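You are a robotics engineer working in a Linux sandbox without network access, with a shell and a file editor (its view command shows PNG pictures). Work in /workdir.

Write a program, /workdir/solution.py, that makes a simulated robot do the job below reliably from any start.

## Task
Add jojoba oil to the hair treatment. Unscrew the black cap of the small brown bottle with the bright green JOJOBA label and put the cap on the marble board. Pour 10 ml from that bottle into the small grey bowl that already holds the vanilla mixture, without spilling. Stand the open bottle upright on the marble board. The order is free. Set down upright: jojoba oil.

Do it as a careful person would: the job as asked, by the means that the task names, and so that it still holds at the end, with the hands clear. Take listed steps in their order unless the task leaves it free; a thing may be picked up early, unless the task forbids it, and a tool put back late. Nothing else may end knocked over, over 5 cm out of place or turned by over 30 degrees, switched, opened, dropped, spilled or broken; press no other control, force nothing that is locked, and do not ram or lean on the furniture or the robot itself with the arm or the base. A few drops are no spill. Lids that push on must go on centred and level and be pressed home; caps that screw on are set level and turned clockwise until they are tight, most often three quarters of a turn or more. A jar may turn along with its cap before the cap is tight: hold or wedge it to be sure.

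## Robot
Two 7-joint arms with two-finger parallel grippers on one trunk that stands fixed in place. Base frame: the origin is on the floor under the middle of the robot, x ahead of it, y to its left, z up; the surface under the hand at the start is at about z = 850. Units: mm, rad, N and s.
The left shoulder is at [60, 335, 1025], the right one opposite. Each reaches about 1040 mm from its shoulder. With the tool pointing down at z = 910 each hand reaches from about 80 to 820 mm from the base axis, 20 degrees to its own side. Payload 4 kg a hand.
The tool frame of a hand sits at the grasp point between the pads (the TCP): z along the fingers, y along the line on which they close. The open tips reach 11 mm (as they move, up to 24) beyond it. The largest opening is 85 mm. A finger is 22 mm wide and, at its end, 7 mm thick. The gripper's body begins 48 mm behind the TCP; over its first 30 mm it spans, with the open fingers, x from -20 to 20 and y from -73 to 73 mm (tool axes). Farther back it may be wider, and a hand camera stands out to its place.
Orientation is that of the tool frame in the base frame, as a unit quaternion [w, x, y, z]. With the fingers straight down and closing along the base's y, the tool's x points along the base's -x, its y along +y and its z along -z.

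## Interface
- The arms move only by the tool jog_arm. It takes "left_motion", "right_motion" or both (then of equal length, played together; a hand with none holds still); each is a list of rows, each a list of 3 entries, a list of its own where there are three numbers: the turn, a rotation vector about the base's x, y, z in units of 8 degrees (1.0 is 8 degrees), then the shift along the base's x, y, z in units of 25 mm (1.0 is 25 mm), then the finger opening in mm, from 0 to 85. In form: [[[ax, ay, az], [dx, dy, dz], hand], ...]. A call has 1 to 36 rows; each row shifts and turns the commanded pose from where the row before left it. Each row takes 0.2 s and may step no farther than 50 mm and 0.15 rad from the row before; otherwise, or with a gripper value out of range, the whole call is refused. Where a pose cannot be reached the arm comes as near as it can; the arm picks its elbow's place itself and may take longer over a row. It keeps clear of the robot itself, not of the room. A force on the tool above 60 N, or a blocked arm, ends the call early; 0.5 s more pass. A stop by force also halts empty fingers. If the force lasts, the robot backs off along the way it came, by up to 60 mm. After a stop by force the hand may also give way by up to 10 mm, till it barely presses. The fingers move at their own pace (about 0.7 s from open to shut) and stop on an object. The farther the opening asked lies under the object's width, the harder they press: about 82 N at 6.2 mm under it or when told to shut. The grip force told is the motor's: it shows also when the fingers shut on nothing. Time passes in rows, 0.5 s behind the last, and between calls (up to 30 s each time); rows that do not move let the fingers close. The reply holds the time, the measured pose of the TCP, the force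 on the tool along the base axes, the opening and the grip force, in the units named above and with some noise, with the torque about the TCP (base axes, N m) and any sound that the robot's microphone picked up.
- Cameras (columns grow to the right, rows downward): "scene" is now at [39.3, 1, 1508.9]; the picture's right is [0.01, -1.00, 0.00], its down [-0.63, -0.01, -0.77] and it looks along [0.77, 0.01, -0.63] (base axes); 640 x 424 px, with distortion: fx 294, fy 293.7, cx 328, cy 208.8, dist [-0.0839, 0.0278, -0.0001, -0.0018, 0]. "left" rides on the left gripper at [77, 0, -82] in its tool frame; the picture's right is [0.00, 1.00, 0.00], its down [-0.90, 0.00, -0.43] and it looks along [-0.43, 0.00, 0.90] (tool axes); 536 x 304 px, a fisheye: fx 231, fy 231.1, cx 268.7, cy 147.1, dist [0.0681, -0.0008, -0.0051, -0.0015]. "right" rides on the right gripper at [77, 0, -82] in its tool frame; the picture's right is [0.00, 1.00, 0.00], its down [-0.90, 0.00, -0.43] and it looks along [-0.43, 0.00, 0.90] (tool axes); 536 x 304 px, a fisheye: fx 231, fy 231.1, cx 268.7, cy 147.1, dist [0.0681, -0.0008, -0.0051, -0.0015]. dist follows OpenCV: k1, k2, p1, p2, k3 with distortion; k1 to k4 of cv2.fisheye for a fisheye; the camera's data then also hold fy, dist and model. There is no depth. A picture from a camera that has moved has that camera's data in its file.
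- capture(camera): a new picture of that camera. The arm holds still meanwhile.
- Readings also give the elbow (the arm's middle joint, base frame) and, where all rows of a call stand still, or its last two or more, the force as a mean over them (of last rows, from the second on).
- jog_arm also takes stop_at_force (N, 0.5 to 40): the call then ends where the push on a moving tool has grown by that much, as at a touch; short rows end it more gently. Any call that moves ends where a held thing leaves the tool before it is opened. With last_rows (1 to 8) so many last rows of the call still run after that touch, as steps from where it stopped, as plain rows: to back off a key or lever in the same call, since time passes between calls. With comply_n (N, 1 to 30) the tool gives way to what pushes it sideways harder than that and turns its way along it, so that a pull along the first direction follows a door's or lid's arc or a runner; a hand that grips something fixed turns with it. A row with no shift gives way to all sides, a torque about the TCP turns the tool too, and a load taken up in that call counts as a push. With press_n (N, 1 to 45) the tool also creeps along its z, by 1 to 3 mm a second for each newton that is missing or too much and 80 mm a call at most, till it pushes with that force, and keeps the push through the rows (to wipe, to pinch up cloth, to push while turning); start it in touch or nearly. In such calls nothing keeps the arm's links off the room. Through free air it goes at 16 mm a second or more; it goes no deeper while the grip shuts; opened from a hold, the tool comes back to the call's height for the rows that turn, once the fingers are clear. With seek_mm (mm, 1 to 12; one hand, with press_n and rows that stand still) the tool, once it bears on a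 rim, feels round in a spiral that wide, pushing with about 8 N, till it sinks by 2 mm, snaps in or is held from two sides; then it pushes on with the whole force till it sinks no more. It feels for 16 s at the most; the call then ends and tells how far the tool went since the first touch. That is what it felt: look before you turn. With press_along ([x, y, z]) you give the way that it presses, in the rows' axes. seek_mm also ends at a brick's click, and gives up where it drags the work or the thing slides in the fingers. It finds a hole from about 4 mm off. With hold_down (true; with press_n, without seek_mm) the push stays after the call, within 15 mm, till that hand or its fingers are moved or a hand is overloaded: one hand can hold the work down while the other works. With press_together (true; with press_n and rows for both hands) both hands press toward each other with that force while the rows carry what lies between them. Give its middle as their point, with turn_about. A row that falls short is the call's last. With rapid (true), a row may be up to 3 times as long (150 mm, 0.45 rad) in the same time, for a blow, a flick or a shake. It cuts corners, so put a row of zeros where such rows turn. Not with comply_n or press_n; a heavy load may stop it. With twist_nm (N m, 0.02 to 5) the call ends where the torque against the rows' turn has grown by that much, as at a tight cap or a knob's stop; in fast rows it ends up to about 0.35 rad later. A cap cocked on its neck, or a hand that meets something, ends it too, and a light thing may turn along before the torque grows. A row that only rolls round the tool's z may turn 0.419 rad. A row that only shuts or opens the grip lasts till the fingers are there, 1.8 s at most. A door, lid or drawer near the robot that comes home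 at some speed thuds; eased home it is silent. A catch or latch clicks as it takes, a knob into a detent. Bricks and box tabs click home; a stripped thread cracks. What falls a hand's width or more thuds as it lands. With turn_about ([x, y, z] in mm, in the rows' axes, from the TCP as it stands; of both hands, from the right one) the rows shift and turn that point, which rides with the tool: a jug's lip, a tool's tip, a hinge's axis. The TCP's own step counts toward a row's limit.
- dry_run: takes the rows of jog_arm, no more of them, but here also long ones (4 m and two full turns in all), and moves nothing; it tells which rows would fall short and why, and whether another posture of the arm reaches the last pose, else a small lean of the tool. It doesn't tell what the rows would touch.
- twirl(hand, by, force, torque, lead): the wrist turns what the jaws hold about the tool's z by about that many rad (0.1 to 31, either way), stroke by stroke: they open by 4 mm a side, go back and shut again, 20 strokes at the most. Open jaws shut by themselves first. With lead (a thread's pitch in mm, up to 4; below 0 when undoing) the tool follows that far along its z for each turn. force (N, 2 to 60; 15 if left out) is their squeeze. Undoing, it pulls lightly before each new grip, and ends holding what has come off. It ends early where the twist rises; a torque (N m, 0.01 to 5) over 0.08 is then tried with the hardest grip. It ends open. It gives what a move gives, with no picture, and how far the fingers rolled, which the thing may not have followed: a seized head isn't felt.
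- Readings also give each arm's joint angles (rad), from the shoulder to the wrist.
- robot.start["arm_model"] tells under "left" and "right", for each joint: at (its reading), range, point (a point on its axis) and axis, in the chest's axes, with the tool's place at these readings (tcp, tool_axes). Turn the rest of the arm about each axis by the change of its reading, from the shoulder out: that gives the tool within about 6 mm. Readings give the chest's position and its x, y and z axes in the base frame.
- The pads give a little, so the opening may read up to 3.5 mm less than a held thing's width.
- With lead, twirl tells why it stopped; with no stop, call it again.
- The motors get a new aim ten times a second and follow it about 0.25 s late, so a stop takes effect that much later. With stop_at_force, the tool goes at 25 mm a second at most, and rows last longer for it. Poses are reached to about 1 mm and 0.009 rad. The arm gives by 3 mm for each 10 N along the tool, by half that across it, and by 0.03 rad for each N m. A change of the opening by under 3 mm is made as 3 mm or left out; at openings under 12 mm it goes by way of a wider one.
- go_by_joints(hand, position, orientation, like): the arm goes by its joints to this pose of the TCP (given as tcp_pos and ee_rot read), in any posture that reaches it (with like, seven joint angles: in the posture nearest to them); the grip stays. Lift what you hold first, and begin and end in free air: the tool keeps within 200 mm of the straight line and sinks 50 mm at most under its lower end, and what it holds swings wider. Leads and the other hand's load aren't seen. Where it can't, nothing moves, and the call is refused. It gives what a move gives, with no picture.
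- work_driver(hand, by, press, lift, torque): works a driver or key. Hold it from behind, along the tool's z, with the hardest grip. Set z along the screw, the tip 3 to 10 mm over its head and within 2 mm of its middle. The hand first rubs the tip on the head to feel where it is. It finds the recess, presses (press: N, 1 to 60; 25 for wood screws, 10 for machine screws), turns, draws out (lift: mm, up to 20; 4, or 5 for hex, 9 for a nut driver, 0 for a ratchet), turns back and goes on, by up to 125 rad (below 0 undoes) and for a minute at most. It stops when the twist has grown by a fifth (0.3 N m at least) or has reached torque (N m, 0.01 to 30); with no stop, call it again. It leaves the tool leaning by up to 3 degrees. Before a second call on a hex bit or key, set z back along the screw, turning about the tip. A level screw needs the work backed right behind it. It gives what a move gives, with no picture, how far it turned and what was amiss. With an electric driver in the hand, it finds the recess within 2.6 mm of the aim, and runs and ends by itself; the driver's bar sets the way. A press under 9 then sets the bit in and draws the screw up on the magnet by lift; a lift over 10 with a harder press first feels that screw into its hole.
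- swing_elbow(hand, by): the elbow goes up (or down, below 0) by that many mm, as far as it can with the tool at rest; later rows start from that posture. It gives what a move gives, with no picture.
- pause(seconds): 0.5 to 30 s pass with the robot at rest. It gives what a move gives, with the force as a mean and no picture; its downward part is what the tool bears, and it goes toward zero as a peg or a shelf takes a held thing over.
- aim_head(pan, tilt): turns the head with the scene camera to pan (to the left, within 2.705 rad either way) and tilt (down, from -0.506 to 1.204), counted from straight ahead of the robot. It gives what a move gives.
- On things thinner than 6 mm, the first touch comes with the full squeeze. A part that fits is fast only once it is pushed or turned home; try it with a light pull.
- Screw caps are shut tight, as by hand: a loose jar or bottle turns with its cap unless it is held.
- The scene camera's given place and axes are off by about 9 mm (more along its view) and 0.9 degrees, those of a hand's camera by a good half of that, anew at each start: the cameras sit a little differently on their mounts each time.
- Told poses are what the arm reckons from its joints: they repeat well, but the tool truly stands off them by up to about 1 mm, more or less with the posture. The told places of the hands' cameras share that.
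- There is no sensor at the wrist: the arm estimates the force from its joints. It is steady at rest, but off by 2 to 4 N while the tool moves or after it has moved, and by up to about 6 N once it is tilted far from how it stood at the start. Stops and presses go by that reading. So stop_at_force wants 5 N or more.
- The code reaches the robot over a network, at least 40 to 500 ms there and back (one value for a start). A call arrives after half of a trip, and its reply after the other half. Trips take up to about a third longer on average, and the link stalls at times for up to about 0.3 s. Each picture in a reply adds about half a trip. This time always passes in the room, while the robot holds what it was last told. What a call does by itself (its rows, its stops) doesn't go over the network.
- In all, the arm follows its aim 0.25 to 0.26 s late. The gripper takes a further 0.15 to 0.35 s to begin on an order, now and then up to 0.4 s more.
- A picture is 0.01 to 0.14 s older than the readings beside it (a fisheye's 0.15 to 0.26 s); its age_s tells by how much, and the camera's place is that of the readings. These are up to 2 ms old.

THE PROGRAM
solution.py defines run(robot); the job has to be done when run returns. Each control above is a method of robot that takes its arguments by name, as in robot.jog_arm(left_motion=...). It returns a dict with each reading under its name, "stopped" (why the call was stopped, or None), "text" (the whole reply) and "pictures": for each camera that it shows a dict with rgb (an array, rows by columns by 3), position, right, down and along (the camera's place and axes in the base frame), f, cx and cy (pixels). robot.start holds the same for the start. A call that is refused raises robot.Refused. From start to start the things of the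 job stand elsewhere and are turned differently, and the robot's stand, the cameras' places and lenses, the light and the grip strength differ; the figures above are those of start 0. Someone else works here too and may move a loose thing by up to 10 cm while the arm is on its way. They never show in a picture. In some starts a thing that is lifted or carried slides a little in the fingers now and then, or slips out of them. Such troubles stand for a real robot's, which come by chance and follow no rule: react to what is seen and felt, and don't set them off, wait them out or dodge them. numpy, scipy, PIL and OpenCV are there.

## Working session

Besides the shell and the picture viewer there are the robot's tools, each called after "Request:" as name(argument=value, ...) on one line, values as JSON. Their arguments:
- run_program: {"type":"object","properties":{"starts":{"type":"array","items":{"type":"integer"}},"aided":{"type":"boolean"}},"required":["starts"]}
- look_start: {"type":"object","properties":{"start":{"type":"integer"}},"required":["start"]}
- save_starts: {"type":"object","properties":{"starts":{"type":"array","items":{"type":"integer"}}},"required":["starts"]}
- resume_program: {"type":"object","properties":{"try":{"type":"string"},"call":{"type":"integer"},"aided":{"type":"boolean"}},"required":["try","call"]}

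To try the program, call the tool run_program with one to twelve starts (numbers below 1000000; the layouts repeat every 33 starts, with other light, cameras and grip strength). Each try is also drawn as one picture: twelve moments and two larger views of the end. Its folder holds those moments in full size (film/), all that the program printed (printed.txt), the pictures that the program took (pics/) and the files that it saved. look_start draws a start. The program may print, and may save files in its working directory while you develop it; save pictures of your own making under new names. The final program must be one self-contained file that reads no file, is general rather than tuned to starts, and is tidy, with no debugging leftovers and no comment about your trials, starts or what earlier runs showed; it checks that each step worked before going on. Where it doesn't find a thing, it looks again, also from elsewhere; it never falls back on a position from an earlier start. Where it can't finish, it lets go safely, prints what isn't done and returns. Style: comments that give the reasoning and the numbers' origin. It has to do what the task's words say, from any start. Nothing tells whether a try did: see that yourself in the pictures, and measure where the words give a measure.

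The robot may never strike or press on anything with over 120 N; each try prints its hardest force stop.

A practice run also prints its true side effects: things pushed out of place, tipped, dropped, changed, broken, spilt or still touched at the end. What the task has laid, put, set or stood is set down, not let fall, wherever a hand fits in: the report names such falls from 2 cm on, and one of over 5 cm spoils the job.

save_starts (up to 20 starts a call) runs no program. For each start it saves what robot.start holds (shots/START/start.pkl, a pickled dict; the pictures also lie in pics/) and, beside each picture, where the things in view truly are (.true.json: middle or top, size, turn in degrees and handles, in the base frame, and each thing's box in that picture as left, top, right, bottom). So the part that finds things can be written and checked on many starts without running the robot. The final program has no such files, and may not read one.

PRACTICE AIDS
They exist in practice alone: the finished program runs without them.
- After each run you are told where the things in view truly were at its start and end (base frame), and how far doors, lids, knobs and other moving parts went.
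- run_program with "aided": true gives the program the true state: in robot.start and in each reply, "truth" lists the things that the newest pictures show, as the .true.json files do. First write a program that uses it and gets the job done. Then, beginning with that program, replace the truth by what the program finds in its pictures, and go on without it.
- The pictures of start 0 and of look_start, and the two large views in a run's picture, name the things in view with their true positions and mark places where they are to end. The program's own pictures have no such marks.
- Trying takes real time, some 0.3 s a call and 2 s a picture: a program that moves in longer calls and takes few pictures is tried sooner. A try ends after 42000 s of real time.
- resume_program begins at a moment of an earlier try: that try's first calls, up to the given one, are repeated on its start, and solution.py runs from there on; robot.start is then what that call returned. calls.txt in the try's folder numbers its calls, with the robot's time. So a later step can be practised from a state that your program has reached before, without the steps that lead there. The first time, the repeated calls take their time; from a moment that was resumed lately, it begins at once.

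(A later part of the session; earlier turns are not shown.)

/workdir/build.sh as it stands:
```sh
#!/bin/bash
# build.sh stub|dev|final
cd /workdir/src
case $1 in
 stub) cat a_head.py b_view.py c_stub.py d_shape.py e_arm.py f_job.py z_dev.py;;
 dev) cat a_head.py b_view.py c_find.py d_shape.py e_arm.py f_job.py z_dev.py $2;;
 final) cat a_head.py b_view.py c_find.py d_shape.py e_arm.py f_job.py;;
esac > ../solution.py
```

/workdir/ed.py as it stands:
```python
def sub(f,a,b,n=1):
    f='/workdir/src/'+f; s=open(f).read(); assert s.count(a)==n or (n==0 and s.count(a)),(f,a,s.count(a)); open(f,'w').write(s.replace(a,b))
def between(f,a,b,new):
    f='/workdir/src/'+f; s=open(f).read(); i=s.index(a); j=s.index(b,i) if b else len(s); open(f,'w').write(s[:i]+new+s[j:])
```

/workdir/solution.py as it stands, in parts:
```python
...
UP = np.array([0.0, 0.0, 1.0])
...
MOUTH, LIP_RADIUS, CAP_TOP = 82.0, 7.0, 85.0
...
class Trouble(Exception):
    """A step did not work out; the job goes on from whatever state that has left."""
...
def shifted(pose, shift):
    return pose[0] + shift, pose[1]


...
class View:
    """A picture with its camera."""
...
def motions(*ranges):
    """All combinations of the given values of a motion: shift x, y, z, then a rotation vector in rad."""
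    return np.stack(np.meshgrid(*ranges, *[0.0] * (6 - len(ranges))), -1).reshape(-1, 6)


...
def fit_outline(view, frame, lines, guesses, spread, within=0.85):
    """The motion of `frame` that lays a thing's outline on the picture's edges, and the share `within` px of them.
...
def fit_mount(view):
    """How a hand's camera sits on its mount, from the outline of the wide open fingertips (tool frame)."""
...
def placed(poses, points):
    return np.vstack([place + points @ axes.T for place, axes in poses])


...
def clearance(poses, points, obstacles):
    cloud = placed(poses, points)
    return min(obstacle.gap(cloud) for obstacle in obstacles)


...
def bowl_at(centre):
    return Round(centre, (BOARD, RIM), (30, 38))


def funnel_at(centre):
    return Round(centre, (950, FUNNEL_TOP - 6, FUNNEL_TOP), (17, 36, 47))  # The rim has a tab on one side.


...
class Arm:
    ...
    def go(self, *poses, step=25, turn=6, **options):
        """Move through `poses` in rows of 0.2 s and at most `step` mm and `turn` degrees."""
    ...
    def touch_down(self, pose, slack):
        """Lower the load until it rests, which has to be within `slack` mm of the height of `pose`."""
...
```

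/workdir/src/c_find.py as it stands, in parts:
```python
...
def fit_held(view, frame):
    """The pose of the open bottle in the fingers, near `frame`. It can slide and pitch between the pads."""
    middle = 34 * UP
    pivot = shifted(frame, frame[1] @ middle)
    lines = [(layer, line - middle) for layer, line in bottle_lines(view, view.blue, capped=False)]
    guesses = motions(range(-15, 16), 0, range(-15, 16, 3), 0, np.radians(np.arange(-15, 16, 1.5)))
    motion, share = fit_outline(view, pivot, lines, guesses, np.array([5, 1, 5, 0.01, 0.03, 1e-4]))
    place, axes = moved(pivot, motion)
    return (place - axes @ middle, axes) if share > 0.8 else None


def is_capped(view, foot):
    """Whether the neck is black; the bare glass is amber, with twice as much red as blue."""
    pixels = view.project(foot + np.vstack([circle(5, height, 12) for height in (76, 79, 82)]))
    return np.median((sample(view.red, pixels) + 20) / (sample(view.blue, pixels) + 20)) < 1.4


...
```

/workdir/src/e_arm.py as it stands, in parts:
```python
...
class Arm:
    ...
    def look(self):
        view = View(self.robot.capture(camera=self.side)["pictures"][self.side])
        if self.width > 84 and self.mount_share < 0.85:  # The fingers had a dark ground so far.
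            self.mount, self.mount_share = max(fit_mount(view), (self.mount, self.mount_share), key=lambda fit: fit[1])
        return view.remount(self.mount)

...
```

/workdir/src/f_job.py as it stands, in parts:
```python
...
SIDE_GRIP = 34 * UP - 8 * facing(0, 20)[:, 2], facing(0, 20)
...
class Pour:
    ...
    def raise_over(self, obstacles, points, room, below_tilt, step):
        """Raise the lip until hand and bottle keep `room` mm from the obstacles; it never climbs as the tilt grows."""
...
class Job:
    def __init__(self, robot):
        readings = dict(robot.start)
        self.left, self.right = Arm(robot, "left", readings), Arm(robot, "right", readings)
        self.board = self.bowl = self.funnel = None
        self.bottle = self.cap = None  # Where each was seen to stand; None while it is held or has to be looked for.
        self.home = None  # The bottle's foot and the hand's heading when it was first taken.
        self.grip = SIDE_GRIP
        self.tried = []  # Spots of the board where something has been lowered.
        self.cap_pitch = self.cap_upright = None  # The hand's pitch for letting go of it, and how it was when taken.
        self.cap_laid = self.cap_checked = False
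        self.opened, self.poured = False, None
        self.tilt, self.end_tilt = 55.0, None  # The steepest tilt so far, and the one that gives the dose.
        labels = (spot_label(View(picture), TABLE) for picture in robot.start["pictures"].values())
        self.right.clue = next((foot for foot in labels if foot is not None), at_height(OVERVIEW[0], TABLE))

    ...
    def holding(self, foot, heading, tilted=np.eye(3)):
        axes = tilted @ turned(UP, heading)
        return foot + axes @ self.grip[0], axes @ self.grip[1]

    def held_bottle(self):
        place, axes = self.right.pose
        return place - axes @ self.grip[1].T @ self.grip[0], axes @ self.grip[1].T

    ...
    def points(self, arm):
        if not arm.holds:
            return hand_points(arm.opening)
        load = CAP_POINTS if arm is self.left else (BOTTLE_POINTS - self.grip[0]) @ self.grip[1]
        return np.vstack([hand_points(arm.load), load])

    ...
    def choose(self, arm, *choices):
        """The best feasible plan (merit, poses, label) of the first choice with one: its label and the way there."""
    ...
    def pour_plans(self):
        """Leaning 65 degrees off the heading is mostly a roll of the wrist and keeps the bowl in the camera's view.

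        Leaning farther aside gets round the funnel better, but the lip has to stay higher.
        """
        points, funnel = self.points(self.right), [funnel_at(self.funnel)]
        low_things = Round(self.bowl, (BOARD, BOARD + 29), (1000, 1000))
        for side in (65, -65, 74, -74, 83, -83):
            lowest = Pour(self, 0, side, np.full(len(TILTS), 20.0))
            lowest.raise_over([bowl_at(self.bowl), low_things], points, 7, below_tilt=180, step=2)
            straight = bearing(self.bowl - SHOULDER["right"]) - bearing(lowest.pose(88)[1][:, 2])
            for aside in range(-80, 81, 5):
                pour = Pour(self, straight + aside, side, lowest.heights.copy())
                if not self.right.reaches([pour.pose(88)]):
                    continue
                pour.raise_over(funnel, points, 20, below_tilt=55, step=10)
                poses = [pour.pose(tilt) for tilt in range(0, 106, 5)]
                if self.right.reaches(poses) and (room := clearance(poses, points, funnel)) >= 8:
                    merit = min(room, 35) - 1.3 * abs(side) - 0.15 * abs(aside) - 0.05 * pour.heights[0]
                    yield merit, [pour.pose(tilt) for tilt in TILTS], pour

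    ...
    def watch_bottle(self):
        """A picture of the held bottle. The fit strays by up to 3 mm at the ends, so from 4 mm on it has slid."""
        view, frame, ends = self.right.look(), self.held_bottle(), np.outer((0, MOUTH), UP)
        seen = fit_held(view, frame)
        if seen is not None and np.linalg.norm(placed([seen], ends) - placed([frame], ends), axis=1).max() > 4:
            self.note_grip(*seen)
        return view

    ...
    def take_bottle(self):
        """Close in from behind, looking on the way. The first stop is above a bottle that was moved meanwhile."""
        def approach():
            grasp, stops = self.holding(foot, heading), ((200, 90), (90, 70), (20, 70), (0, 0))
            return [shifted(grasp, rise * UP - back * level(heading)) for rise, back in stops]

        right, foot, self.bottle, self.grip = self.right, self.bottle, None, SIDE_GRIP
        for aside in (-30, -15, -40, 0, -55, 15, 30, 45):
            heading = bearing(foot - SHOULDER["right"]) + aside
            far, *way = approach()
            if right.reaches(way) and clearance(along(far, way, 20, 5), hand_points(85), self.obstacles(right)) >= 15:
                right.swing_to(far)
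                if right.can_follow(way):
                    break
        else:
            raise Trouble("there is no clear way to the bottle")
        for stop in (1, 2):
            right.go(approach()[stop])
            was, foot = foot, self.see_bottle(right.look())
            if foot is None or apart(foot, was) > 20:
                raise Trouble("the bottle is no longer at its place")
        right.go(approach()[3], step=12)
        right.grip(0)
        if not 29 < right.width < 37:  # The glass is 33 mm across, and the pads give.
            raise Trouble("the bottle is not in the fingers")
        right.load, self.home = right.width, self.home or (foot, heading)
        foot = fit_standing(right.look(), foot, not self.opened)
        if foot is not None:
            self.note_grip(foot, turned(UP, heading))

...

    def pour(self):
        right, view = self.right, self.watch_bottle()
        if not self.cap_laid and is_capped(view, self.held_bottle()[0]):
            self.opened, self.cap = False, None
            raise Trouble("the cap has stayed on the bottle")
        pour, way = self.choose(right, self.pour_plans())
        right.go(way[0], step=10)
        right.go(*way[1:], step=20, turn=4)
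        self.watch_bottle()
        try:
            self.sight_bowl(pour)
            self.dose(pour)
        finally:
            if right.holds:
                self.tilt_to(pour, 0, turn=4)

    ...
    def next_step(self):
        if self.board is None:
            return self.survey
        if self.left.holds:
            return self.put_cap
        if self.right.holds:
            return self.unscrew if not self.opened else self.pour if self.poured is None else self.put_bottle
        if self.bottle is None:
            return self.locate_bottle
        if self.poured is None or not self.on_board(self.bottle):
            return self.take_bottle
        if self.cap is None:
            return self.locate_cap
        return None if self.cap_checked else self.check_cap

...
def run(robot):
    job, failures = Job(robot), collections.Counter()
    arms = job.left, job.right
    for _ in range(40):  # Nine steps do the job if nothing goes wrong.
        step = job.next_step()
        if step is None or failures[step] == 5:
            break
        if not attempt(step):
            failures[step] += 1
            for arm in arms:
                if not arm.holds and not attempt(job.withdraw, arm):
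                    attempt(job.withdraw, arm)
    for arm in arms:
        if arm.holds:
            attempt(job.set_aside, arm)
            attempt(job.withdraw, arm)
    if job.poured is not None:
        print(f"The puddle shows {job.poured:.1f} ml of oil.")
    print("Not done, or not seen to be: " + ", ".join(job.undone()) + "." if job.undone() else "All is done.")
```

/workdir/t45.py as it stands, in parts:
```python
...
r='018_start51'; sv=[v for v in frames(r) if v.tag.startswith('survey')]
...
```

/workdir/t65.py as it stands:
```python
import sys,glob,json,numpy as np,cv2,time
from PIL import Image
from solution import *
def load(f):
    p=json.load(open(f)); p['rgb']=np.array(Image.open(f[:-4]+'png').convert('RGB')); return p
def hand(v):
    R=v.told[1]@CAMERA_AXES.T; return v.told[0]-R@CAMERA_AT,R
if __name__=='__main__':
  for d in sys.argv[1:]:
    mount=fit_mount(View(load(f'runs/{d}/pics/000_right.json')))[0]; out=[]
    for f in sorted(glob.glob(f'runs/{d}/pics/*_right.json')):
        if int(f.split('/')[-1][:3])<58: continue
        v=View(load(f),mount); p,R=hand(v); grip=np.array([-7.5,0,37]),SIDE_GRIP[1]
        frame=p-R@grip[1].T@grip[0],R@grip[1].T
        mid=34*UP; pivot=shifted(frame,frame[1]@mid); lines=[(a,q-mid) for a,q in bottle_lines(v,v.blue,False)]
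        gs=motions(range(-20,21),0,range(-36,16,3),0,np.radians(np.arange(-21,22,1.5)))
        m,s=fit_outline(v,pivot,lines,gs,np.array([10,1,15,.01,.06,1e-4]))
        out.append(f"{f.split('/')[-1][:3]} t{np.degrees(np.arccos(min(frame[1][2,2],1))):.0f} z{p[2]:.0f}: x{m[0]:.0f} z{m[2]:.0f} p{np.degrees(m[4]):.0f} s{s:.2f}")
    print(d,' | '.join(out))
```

```bash
cd /workdir && cat > tmp/e.py <<'E'
from ed import *
sub('c_find.py','''    """The pose of the open bottle in the fingers, near `frame`. It can slide and pitch between the pads."""
''','''    """The pose of the open bottle in the fingers, near `frame`.

    It can pitch and slide between the pads, downward by up to 33 mm before its shoulder leaves them.
    """
''')
sub('c_find.py','''    guesses = motions(range(-15, 16), 0, range(-15, 16, 3), 0, np.radians(np.arange(-15, 16, 1.5)))
    motion, share = fit_outline(view, pivot, lines, guesses, np.array([5, 1, 5, 0.01, 0.03, 1e-4]))''',
'''    guesses = motions(range(-15, 16), 0, range(-33, 13, 3), 0, np.radians(np.arange(-12, 13, 1.5)))
    motion, share = fit_outline(view, pivot, lines, guesses, np.array([5, 1, 8, 0.01, 0.02, 1e-4]))''')
sub('f_job.py','''        self.home = None  # The bottle's foot and the hand's heading when it was first taken.
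''','''        # The bottle's foot and the hand's heading: when it was first taken, and while it is held but not yet lifted.
        self.home = self.stand = None
''')
sub('f_job.py','''        right.load, self.home = right.width, self.home or (foot, heading)
''','''        right.load, self.stand, self.home = right.width, (foot, heading), self.home or (foot, heading)
''')
between('f_job.py','''    def pour(self):''','''        self.watch_bottle()
        try:''','''    def lift_bottle(self):
        """Straight up, so that it lands on its foot if the grip is poor. If it then hangs low, it is taken anew."""
        right, view = self.right, self.watch_bottle()
        if not self.cap_laid and is_capped(view, self.held_bottle()[0]):
            self.opened, self.cap = False, None
            raise Trouble("the cap has stayed on the bottle")
        stand, self.stand = self.stand, None
        right.go(shifted(right.pose, 60 * UP), step=10)
        self.watch_bottle()
        if self.grip[0][2] > SIDE_GRIP[0][2] + 12:  # From there on the pads reach past the straight part of the glass.
            right.touch_down(self.holding(*stand), slack=6)
            right.grip(60)
            raise Trouble("the bottle has slid down in the fingers")

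    def pour(self):
        right = self.right
        pour, way = self.choose(right, self.pour_plans())
        right.go(*way, step=20, turn=4)
''')
sub('f_job.py','''        if self.right.holds:
            return self.unscrew if not self.opened else self.pour if self.poured is None else self.put_bottle
''','''        if self.right.holds and self.stand is not None:
            return self.lift_bottle if self.opened else self.unscrew
        if self.right.holds:
            return self.pour if self.poured is None else self.put_bottle
''')
sub('f_job.py','Nine steps do the job','Ten steps do the job')
sub('f_job.py','''        points, funnel = self.points(self.right), [funnel_at(self.funnel)]
''','''        points, bowl, funnel = self.points(self.right), bowl_at(self.bowl), funnel_at(self.funnel)
''')
sub('f_job.py','''lowest.raise_over([bowl_at(self.bowl), low_things], points''','''lowest.raise_over([bowl, low_things], points''')
sub('f_job.py','''                pour.raise_over(funnel, points, 20, below_tilt=55, step=10)
''','''                pour.raise_over([bowl, funnel], points, 20, below_tilt=55, step=10)  # No oil runs yet, so be generous.
''')
sub('f_job.py','''(room := clearance(poses, points, funnel)) >= 8''','''(room := clearance(poses, points, [funnel])) >= 8''')
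E
PYTHONPATH=. python tmp/e.py && ./build.sh dev && awk 'length > 120 {print FILENAME": "FNR": "length}' src/[a-f]_*.py; cat t45.py | head -40; cat > t66.py <<'E'
import pickle,sys,glob,numpy as np
from solution import *
from t65 import load,hand
from multiprocessing import Pool
ends=np.outer((0,MOUTH),UP)
def show(v,frame):
    s=fit_held(v,frame); return '-' if s is None else '%x'%min(int(np.linalg.norm(placed([s],ends)-placed([frame],ends),axis=1).max()),15)
def work(d):
    try: L=pickle.load(open(d+'/log.pkl','rb')); N=pickle.load(open(d+'/notes.pkl','rb'))
    except Exception: return None
    mount=fit_mount(View(L[0][3]['pictures']['right']))[0]; out=''
    for i,l in enumerate(L):
        if l[0]!='capture' or not l[1].endswith('watch_bottle'): continue
        g=[n[2] for n in N if n[1]=='note_grip' and n[0]<=i and L[n[0]-1][1].endswith('take_bottle')]
        grip=g[-1] if g else SIDE_GRIP; v=View(l[3]['pictures']['right'],mount); p,R=hand(v)
        out+=show(v,(p-R@grip[1].T@grip[0], R@grip[1].T))
    return d[5:],out
if __name__=='__main__':
    import solution; solution._R=type('x',(),{'log':[]})
    for d in ('029_start97','029_start101'):
        mount=fit_mount(View(load(f'runs/{d}/pics/000_right.json')))[0]; out=[]
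        for f in sorted(glob.glob(f'runs/{d}/pics/*_right.json'))[:-1]:
            if int(f.split('/')[-1][:3])<58: continue
            v=View(load(f),mount); p,R=hand(v); grip=np.array([-7.5,0,37]),SIDE_GRIP[1]; frame=p-R@grip[1].T@grip[0],R@grip[1].T
            s=fit_held(v,frame); out.append('-' if s is None else '%.0f'%((s[0]-frame[0])@frame[1])[2])
        print(d,' '.join(out))
    with Pool(2) as p: res=[r for r in p.map(work,sorted(glob.glob('runs/02[2-8]_*'))) if r and r[1]]
    s=''.join(o for _,o in res); print(len(s),'none',s.count('-'),'>=4',sum(c in '456789abcdef' for c in s))
    for d,o in res:
        if any(c in '456789abcdef' for c in o): print('  ',d,o)
E
OMP_NUM_THREADS=1 timeout 560 python t66.py
```

```text
# offline planner check on all layouts
from dv import *
import time,sys
class Fake:
    def __init__(s,r): s.start=load(r)[0][3]
def setpose(arm,pose):
    x,y,z,w=Rotation.from_matrix(pose[1]).as_quat(); arm.readings.update({arm.side+'_tcp_pos':pose[0],arm.side+'_ee_rot':[w,x,y,z]})
Arm.can_follow=lambda s,p:True
class Stop(Exception): pass
got=[]; ch=Job.choose
def choose(s,*a): got.append(ch(s,*a)); raise Stop
Job.choose=choose
def plan(f,*a):
    try: f(*a)
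    except Stop: return got[-1]
r='018_start51'; sv=[v for v in frames(r) if v.tag.startswith('survey')]
board=Board(np.array([687.,-234,BOARD]),7,sv); j0=Job(Fake(r))
import copy
for n in range(int(sys.argv[1]),33,int(sys.argv[2])):
    T={}
    for f in glob.glob(f'shots/{n}/pics/*.true.json'):
        for t in json.load(open(f))['things']: T.setdefault(t['name'],t)
    B=T['marble board']; bc=at_height(B['centre'],BOARD); j=copy.copy(j0); j.tried=[]
    board.put(bc,B['yaw']); j.board=board; j.bowl=at_height(T['small mixing bowl']['centre'],RIM-1); j.funnel=bc+board.axes@[101.1,-91.4,0]
    J=at_height(T['jojoba oil bottle']['centre'],TABLE); h=bearing(J-SHOULDER['right'])-30; j.home=J,h
    setpose(j.right,j.holding(J,h)); j.right.load=32; setpose(j.left,(J+134*UP,facing(h-50,90))); j.left.load=22.6
    loc=lambda q:str(((q-bc)@board.axes)[:2].round().astype(int).tolist()).replace(' ','')
    j.cap_pitch,j.cap_upright=90,True; out=f'{n:2} '
    try:
        (spot,p,pose),way=plan(j.put_cap); j.tried.append(spot); j.cap=spot; out+=f'cap {loc(spot) if spot[2]>860 else "table"} p{p}'
        setpose(j.left,REST['left']); j.left.load=None
        pour,way=plan(j.choose,j.right,j.pour_plans()); out+=f' pour {pour.heading:.0f} {pour.side}'
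        setpose(j.right,pour.pose(0)); (b,hd),way=plan(j.put_bottle); out+=f' put {loc(b)} h{hd:.0f}'; j.tried.append(b)
        if spot[2]<860:
            j.bottle=b; j.right.load=None; setpose(j.right,REST['right']); j.cap=None; j.left.load=22; setpose(j.left,(spot+65*UP,facing(-14,56))); j.cap_pitch=56
            (spot,p,pose),way=plan(j.put_cap); out+=f' cap {loc(spot) if spot[2]>860 else "table"} p{p}'
    except Trouble as e: out+=' !! '+str(e)
    print(out,flush=True)
029_start97 -1 - -27 -26 -26 -27 -26 -27 -26 -27 -26 -27 -27 -27 -27 -27 -26 -27 -27 -27 -27 -27 -27 -27 -29 -27
029_start101 -1 -24 -24 -24 -25 -23 -25 -25 -25 -25 -25 -24 -25 -25 -25 -24 -25 -24 -25 -24
907 none 8 >=4 112
   022_start57 1111-1111215211112
   022_start58 199999999999999989
   022_start61 11111111111111141111
   022_start64 002222222222222233343
   023_start71 2676766666666666676b
   023_start72 15544454555455554777
   024_start78 0555555555555555555
   024_start79 11122111221233333777
   026_start81 e1222212122211111222
   027_start1 4-45555555555556555
   027_start3 044444334333333448ff
   028_start84 11112224334323233322-2
   028_start88 01100202004000000010
```

```bash
cd /workdir && cat > tmp/e.py <<'E'
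from ed import *
sub('f_job.py','''        right, view = self.right, self.watch_bottle()
        if not self.cap_laid and is_capped(view, self.held_bottle()[0]):''','''        right = self.right
        if not self.cap_laid and is_capped(right.look(), self.held_bottle()[0]):''')
E
PYTHONPATH=. python tmp/e.py && ./build.sh dev && (OMP_NUM_THREADS=1 python t45.py 0 2 > tmp/a.txt 2>&1 & OMP_NUM_THREADS=1 python t45.py 1 2 > tmp/b.txt 2>&1; wait); cat tmp/a.txt tmp/b.txt | wc -l; grep -hE '!!|Error' tmp/a.txt tmp/b.txt
cat > src/x_slide.py <<'E'

_lift, _go, _N = Job.lift_bottle, Arm.go, [0]
def lift_bottle(s):
    _N[0] += 1
    if _N[0] == 1:
        def go(a, *p, **k):
            Arm.go = _go; load = a.load
            a.grip(38); a.go(shifted(a.pose, 25 * UP)); a.grip(0); a.load = load; a.go(*p, **k)
        Arm.go = go
    _lift(s)
Job.lift_bottle = lift_bottle
E
./build.sh dev x_slide.py
```

```text
33
```

Request:
run_program(starts=[97,14])

```text
start 97: the program ran to its end; ended at 286 s after 123 calls; force stops 0; side effects: none; picture: runs/030_start97/film.png
truly, at the start (base frame, mm): jojoba oil bottle middle [550.0, 30.0, 891.0], turned -90.0 degrees; marble board middle [824.0, 9.0, 859.0], turned -4.0 degrees; small mixing bowl middle [825.0, -44.0, 886.0], turned -4.0 degrees; bottle cap middle [550.0, 30.0, 928.0], turned -90.0 degrees
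truly, at the end (base frame, mm): jojoba oil bottle middle [790.0, 75.0, 909.0], turned -78.0 degrees; marble board middle [824.0, 9.0, 859.0], turned -4.0 degrees; small mixing bowl middle [825.0, -44.0, 886.0], turned -4.0 degrees; bottle cap middle [725.0, 290.0, 940.0], turned -72.0 degrees; left bulb wall of the serum bottle middle [691.0, 563.0, 948.0], slid to -0.0 (shut 0.0, open 4.0); right bulb wall of the serum bottle middle [689.0, 567.0, 948.0], slid to -0.0 (shut 0.0, open 4.0); bottle cap middle [745.0, 465.0, 925.0], turned -65.0 degrees; vanilla extract bottle middle [725.0, 290.0, 897.0], turned -72.0 degrees; dropper middle [690.0, 565.0, 898.0], turned -70.0 degrees; bottle cap middle [780.0, 380.0, 925.0], turned -78.0 degrees; hair oil bottle middle [690.0, 565.0, 889.0], turned -70.0 degrees; peppermint oil bottle middle [745.0, 465.0, 889.0], turned -65.0 degrees; right table drawer middle [558.0, -500.0, 751.0], slid to 0.0 (shut 0.0, open 320.0); teaspoon measure middle [708.0, -585.0, 852.0], turned -8.0 degrees; rosemary oil bottle middle [780.0, 380.0, 889.0], turned -78.0 degrees; left table drawer middle [558.0, 200.0, 751.0], slid to 0.0 (shut 0.0, open 320.0)
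truly, parts that move: left bulb wall of the serum bottle slides from 0 (shut) to 4 (open) mm: -0 at the start, -0 to -0 on the way, -0 at the end; right bulb wall of the serum bottle slides from 0 (shut) to 4 (open) mm: -0 at the start, -0 to -0 on the way, -0 at the end; left table drawer slides from 0 (shut) to 320 (open) mm: 0 at the start, 0 to 0 on the way, 0 at the end; right bulb wall of the blue bottle slides from 0 (shut) to 4 (open) mm: -0 at the start, -0 to -0 on the way, -0 at the end; right table drawer slides from 0 (shut) to 320 (open) mm: 0 at the start, 0 to 0 on the way, 0 at the end
lift_bottle: the bottle has slid down in the fingers
The puddle shows 10.4 ml of oil.
All is done.
oil [0.0, 10.4] end 89.6 regrips 2 dry 0 refused 0 pitches [80]

start 14: the program ran to its end; ended at 355 s after 145 calls; force stops 0; side effects: none; picture: runs/030_start14/film.png
truly, at the start (base frame, mm): jojoba oil bottle middle [600.0, 80.0, 891.0], turned -90.0 degrees; marble board middle [956.0, -97.0, 859.0], turned -79.0 degrees; small mixing bowl middle [905.0, -111.0, 886.0], turned -79.0 degrees; bottle cap middle [600.0, 80.0, 928.0], turned -90.0 degrees
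truly, at the end (base frame, mm): jojoba oil bottle middle [999.0, -5.0, 909.0], turned -89.0 degrees; marble board middle [956.0, -97.0, 859.0], turned -79.0 degrees; small mixing bowl middle [905.0, -111.0, 886.0], turned -79.0 degrees; bottle cap middle [775.0, 340.0, 940.0], turned -72.0 degrees; vanilla extract bottle middle [775.0, 340.0, 897.0], turned -72.0 degrees; right table drawer middle [608.0, -450.0, 751.0], slid to 0.0 (shut 0.0, open 320.0); left bulb wall of the serum bottle middle [741.0, 612.0, 948.0], slid to -0.0 (shut 0.0, open 4.0); right bulb wall of the serum bottle middle [739.0, 617.0, 948.0], slid to -0.0 (shut 0.0, open 4.0)
truly, parts that move: left bulb wall of the serum bottle slides from 0 (shut) to 4 (open) mm: -0 at the start, -0 to -0 on the way, -0 at the end; right bulb wall of the serum bottle slides from 0 (shut) to 4 (open) mm: -0 at the start, -0 to -0 on the way, -0 at the end; left table drawer slides from 0 (shut) to 320 (open) mm: 0 at the start, 0 to 0 on the way, 0 at the end; right table drawer slides from 0 (shut) to 320 (open) mm: 0 at the start, 0 to 0 on the way, 0 at the end; right bulb wall of the blue bottle slides from 0 (shut) to 4 (open) mm: -0 at the start, -0 to -0 on the way, -0 at the end; left bulb wall of the blue bottle slides from 0 (shut) to 4 (open) mm: -0 at the start, -0 to -0 on the way, -0 at the end
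lift_bottle: the bottle has slid down in the fingers
The puddle shows 10.2 ml of oil.
All is done.
oil [0.0, 10.2] end 89.6 regrips 3 dry 0 refused 0 pitches [90, 56, 50]
```

```bash
cd /workdir && ./build.sh final && awk 'length > 120 {print FNR": "length}' solution.py; python -c "import solution" && tail -n 3 solution.py
```

```text
    if job.poured is not None:
        print(f"The puddle shows {job.poured:.1f} ml of oil.")
    print("Not done, or not seen to be: " + ", ".join(job.undone()) + "." if job.undone() else "All is done.")
```

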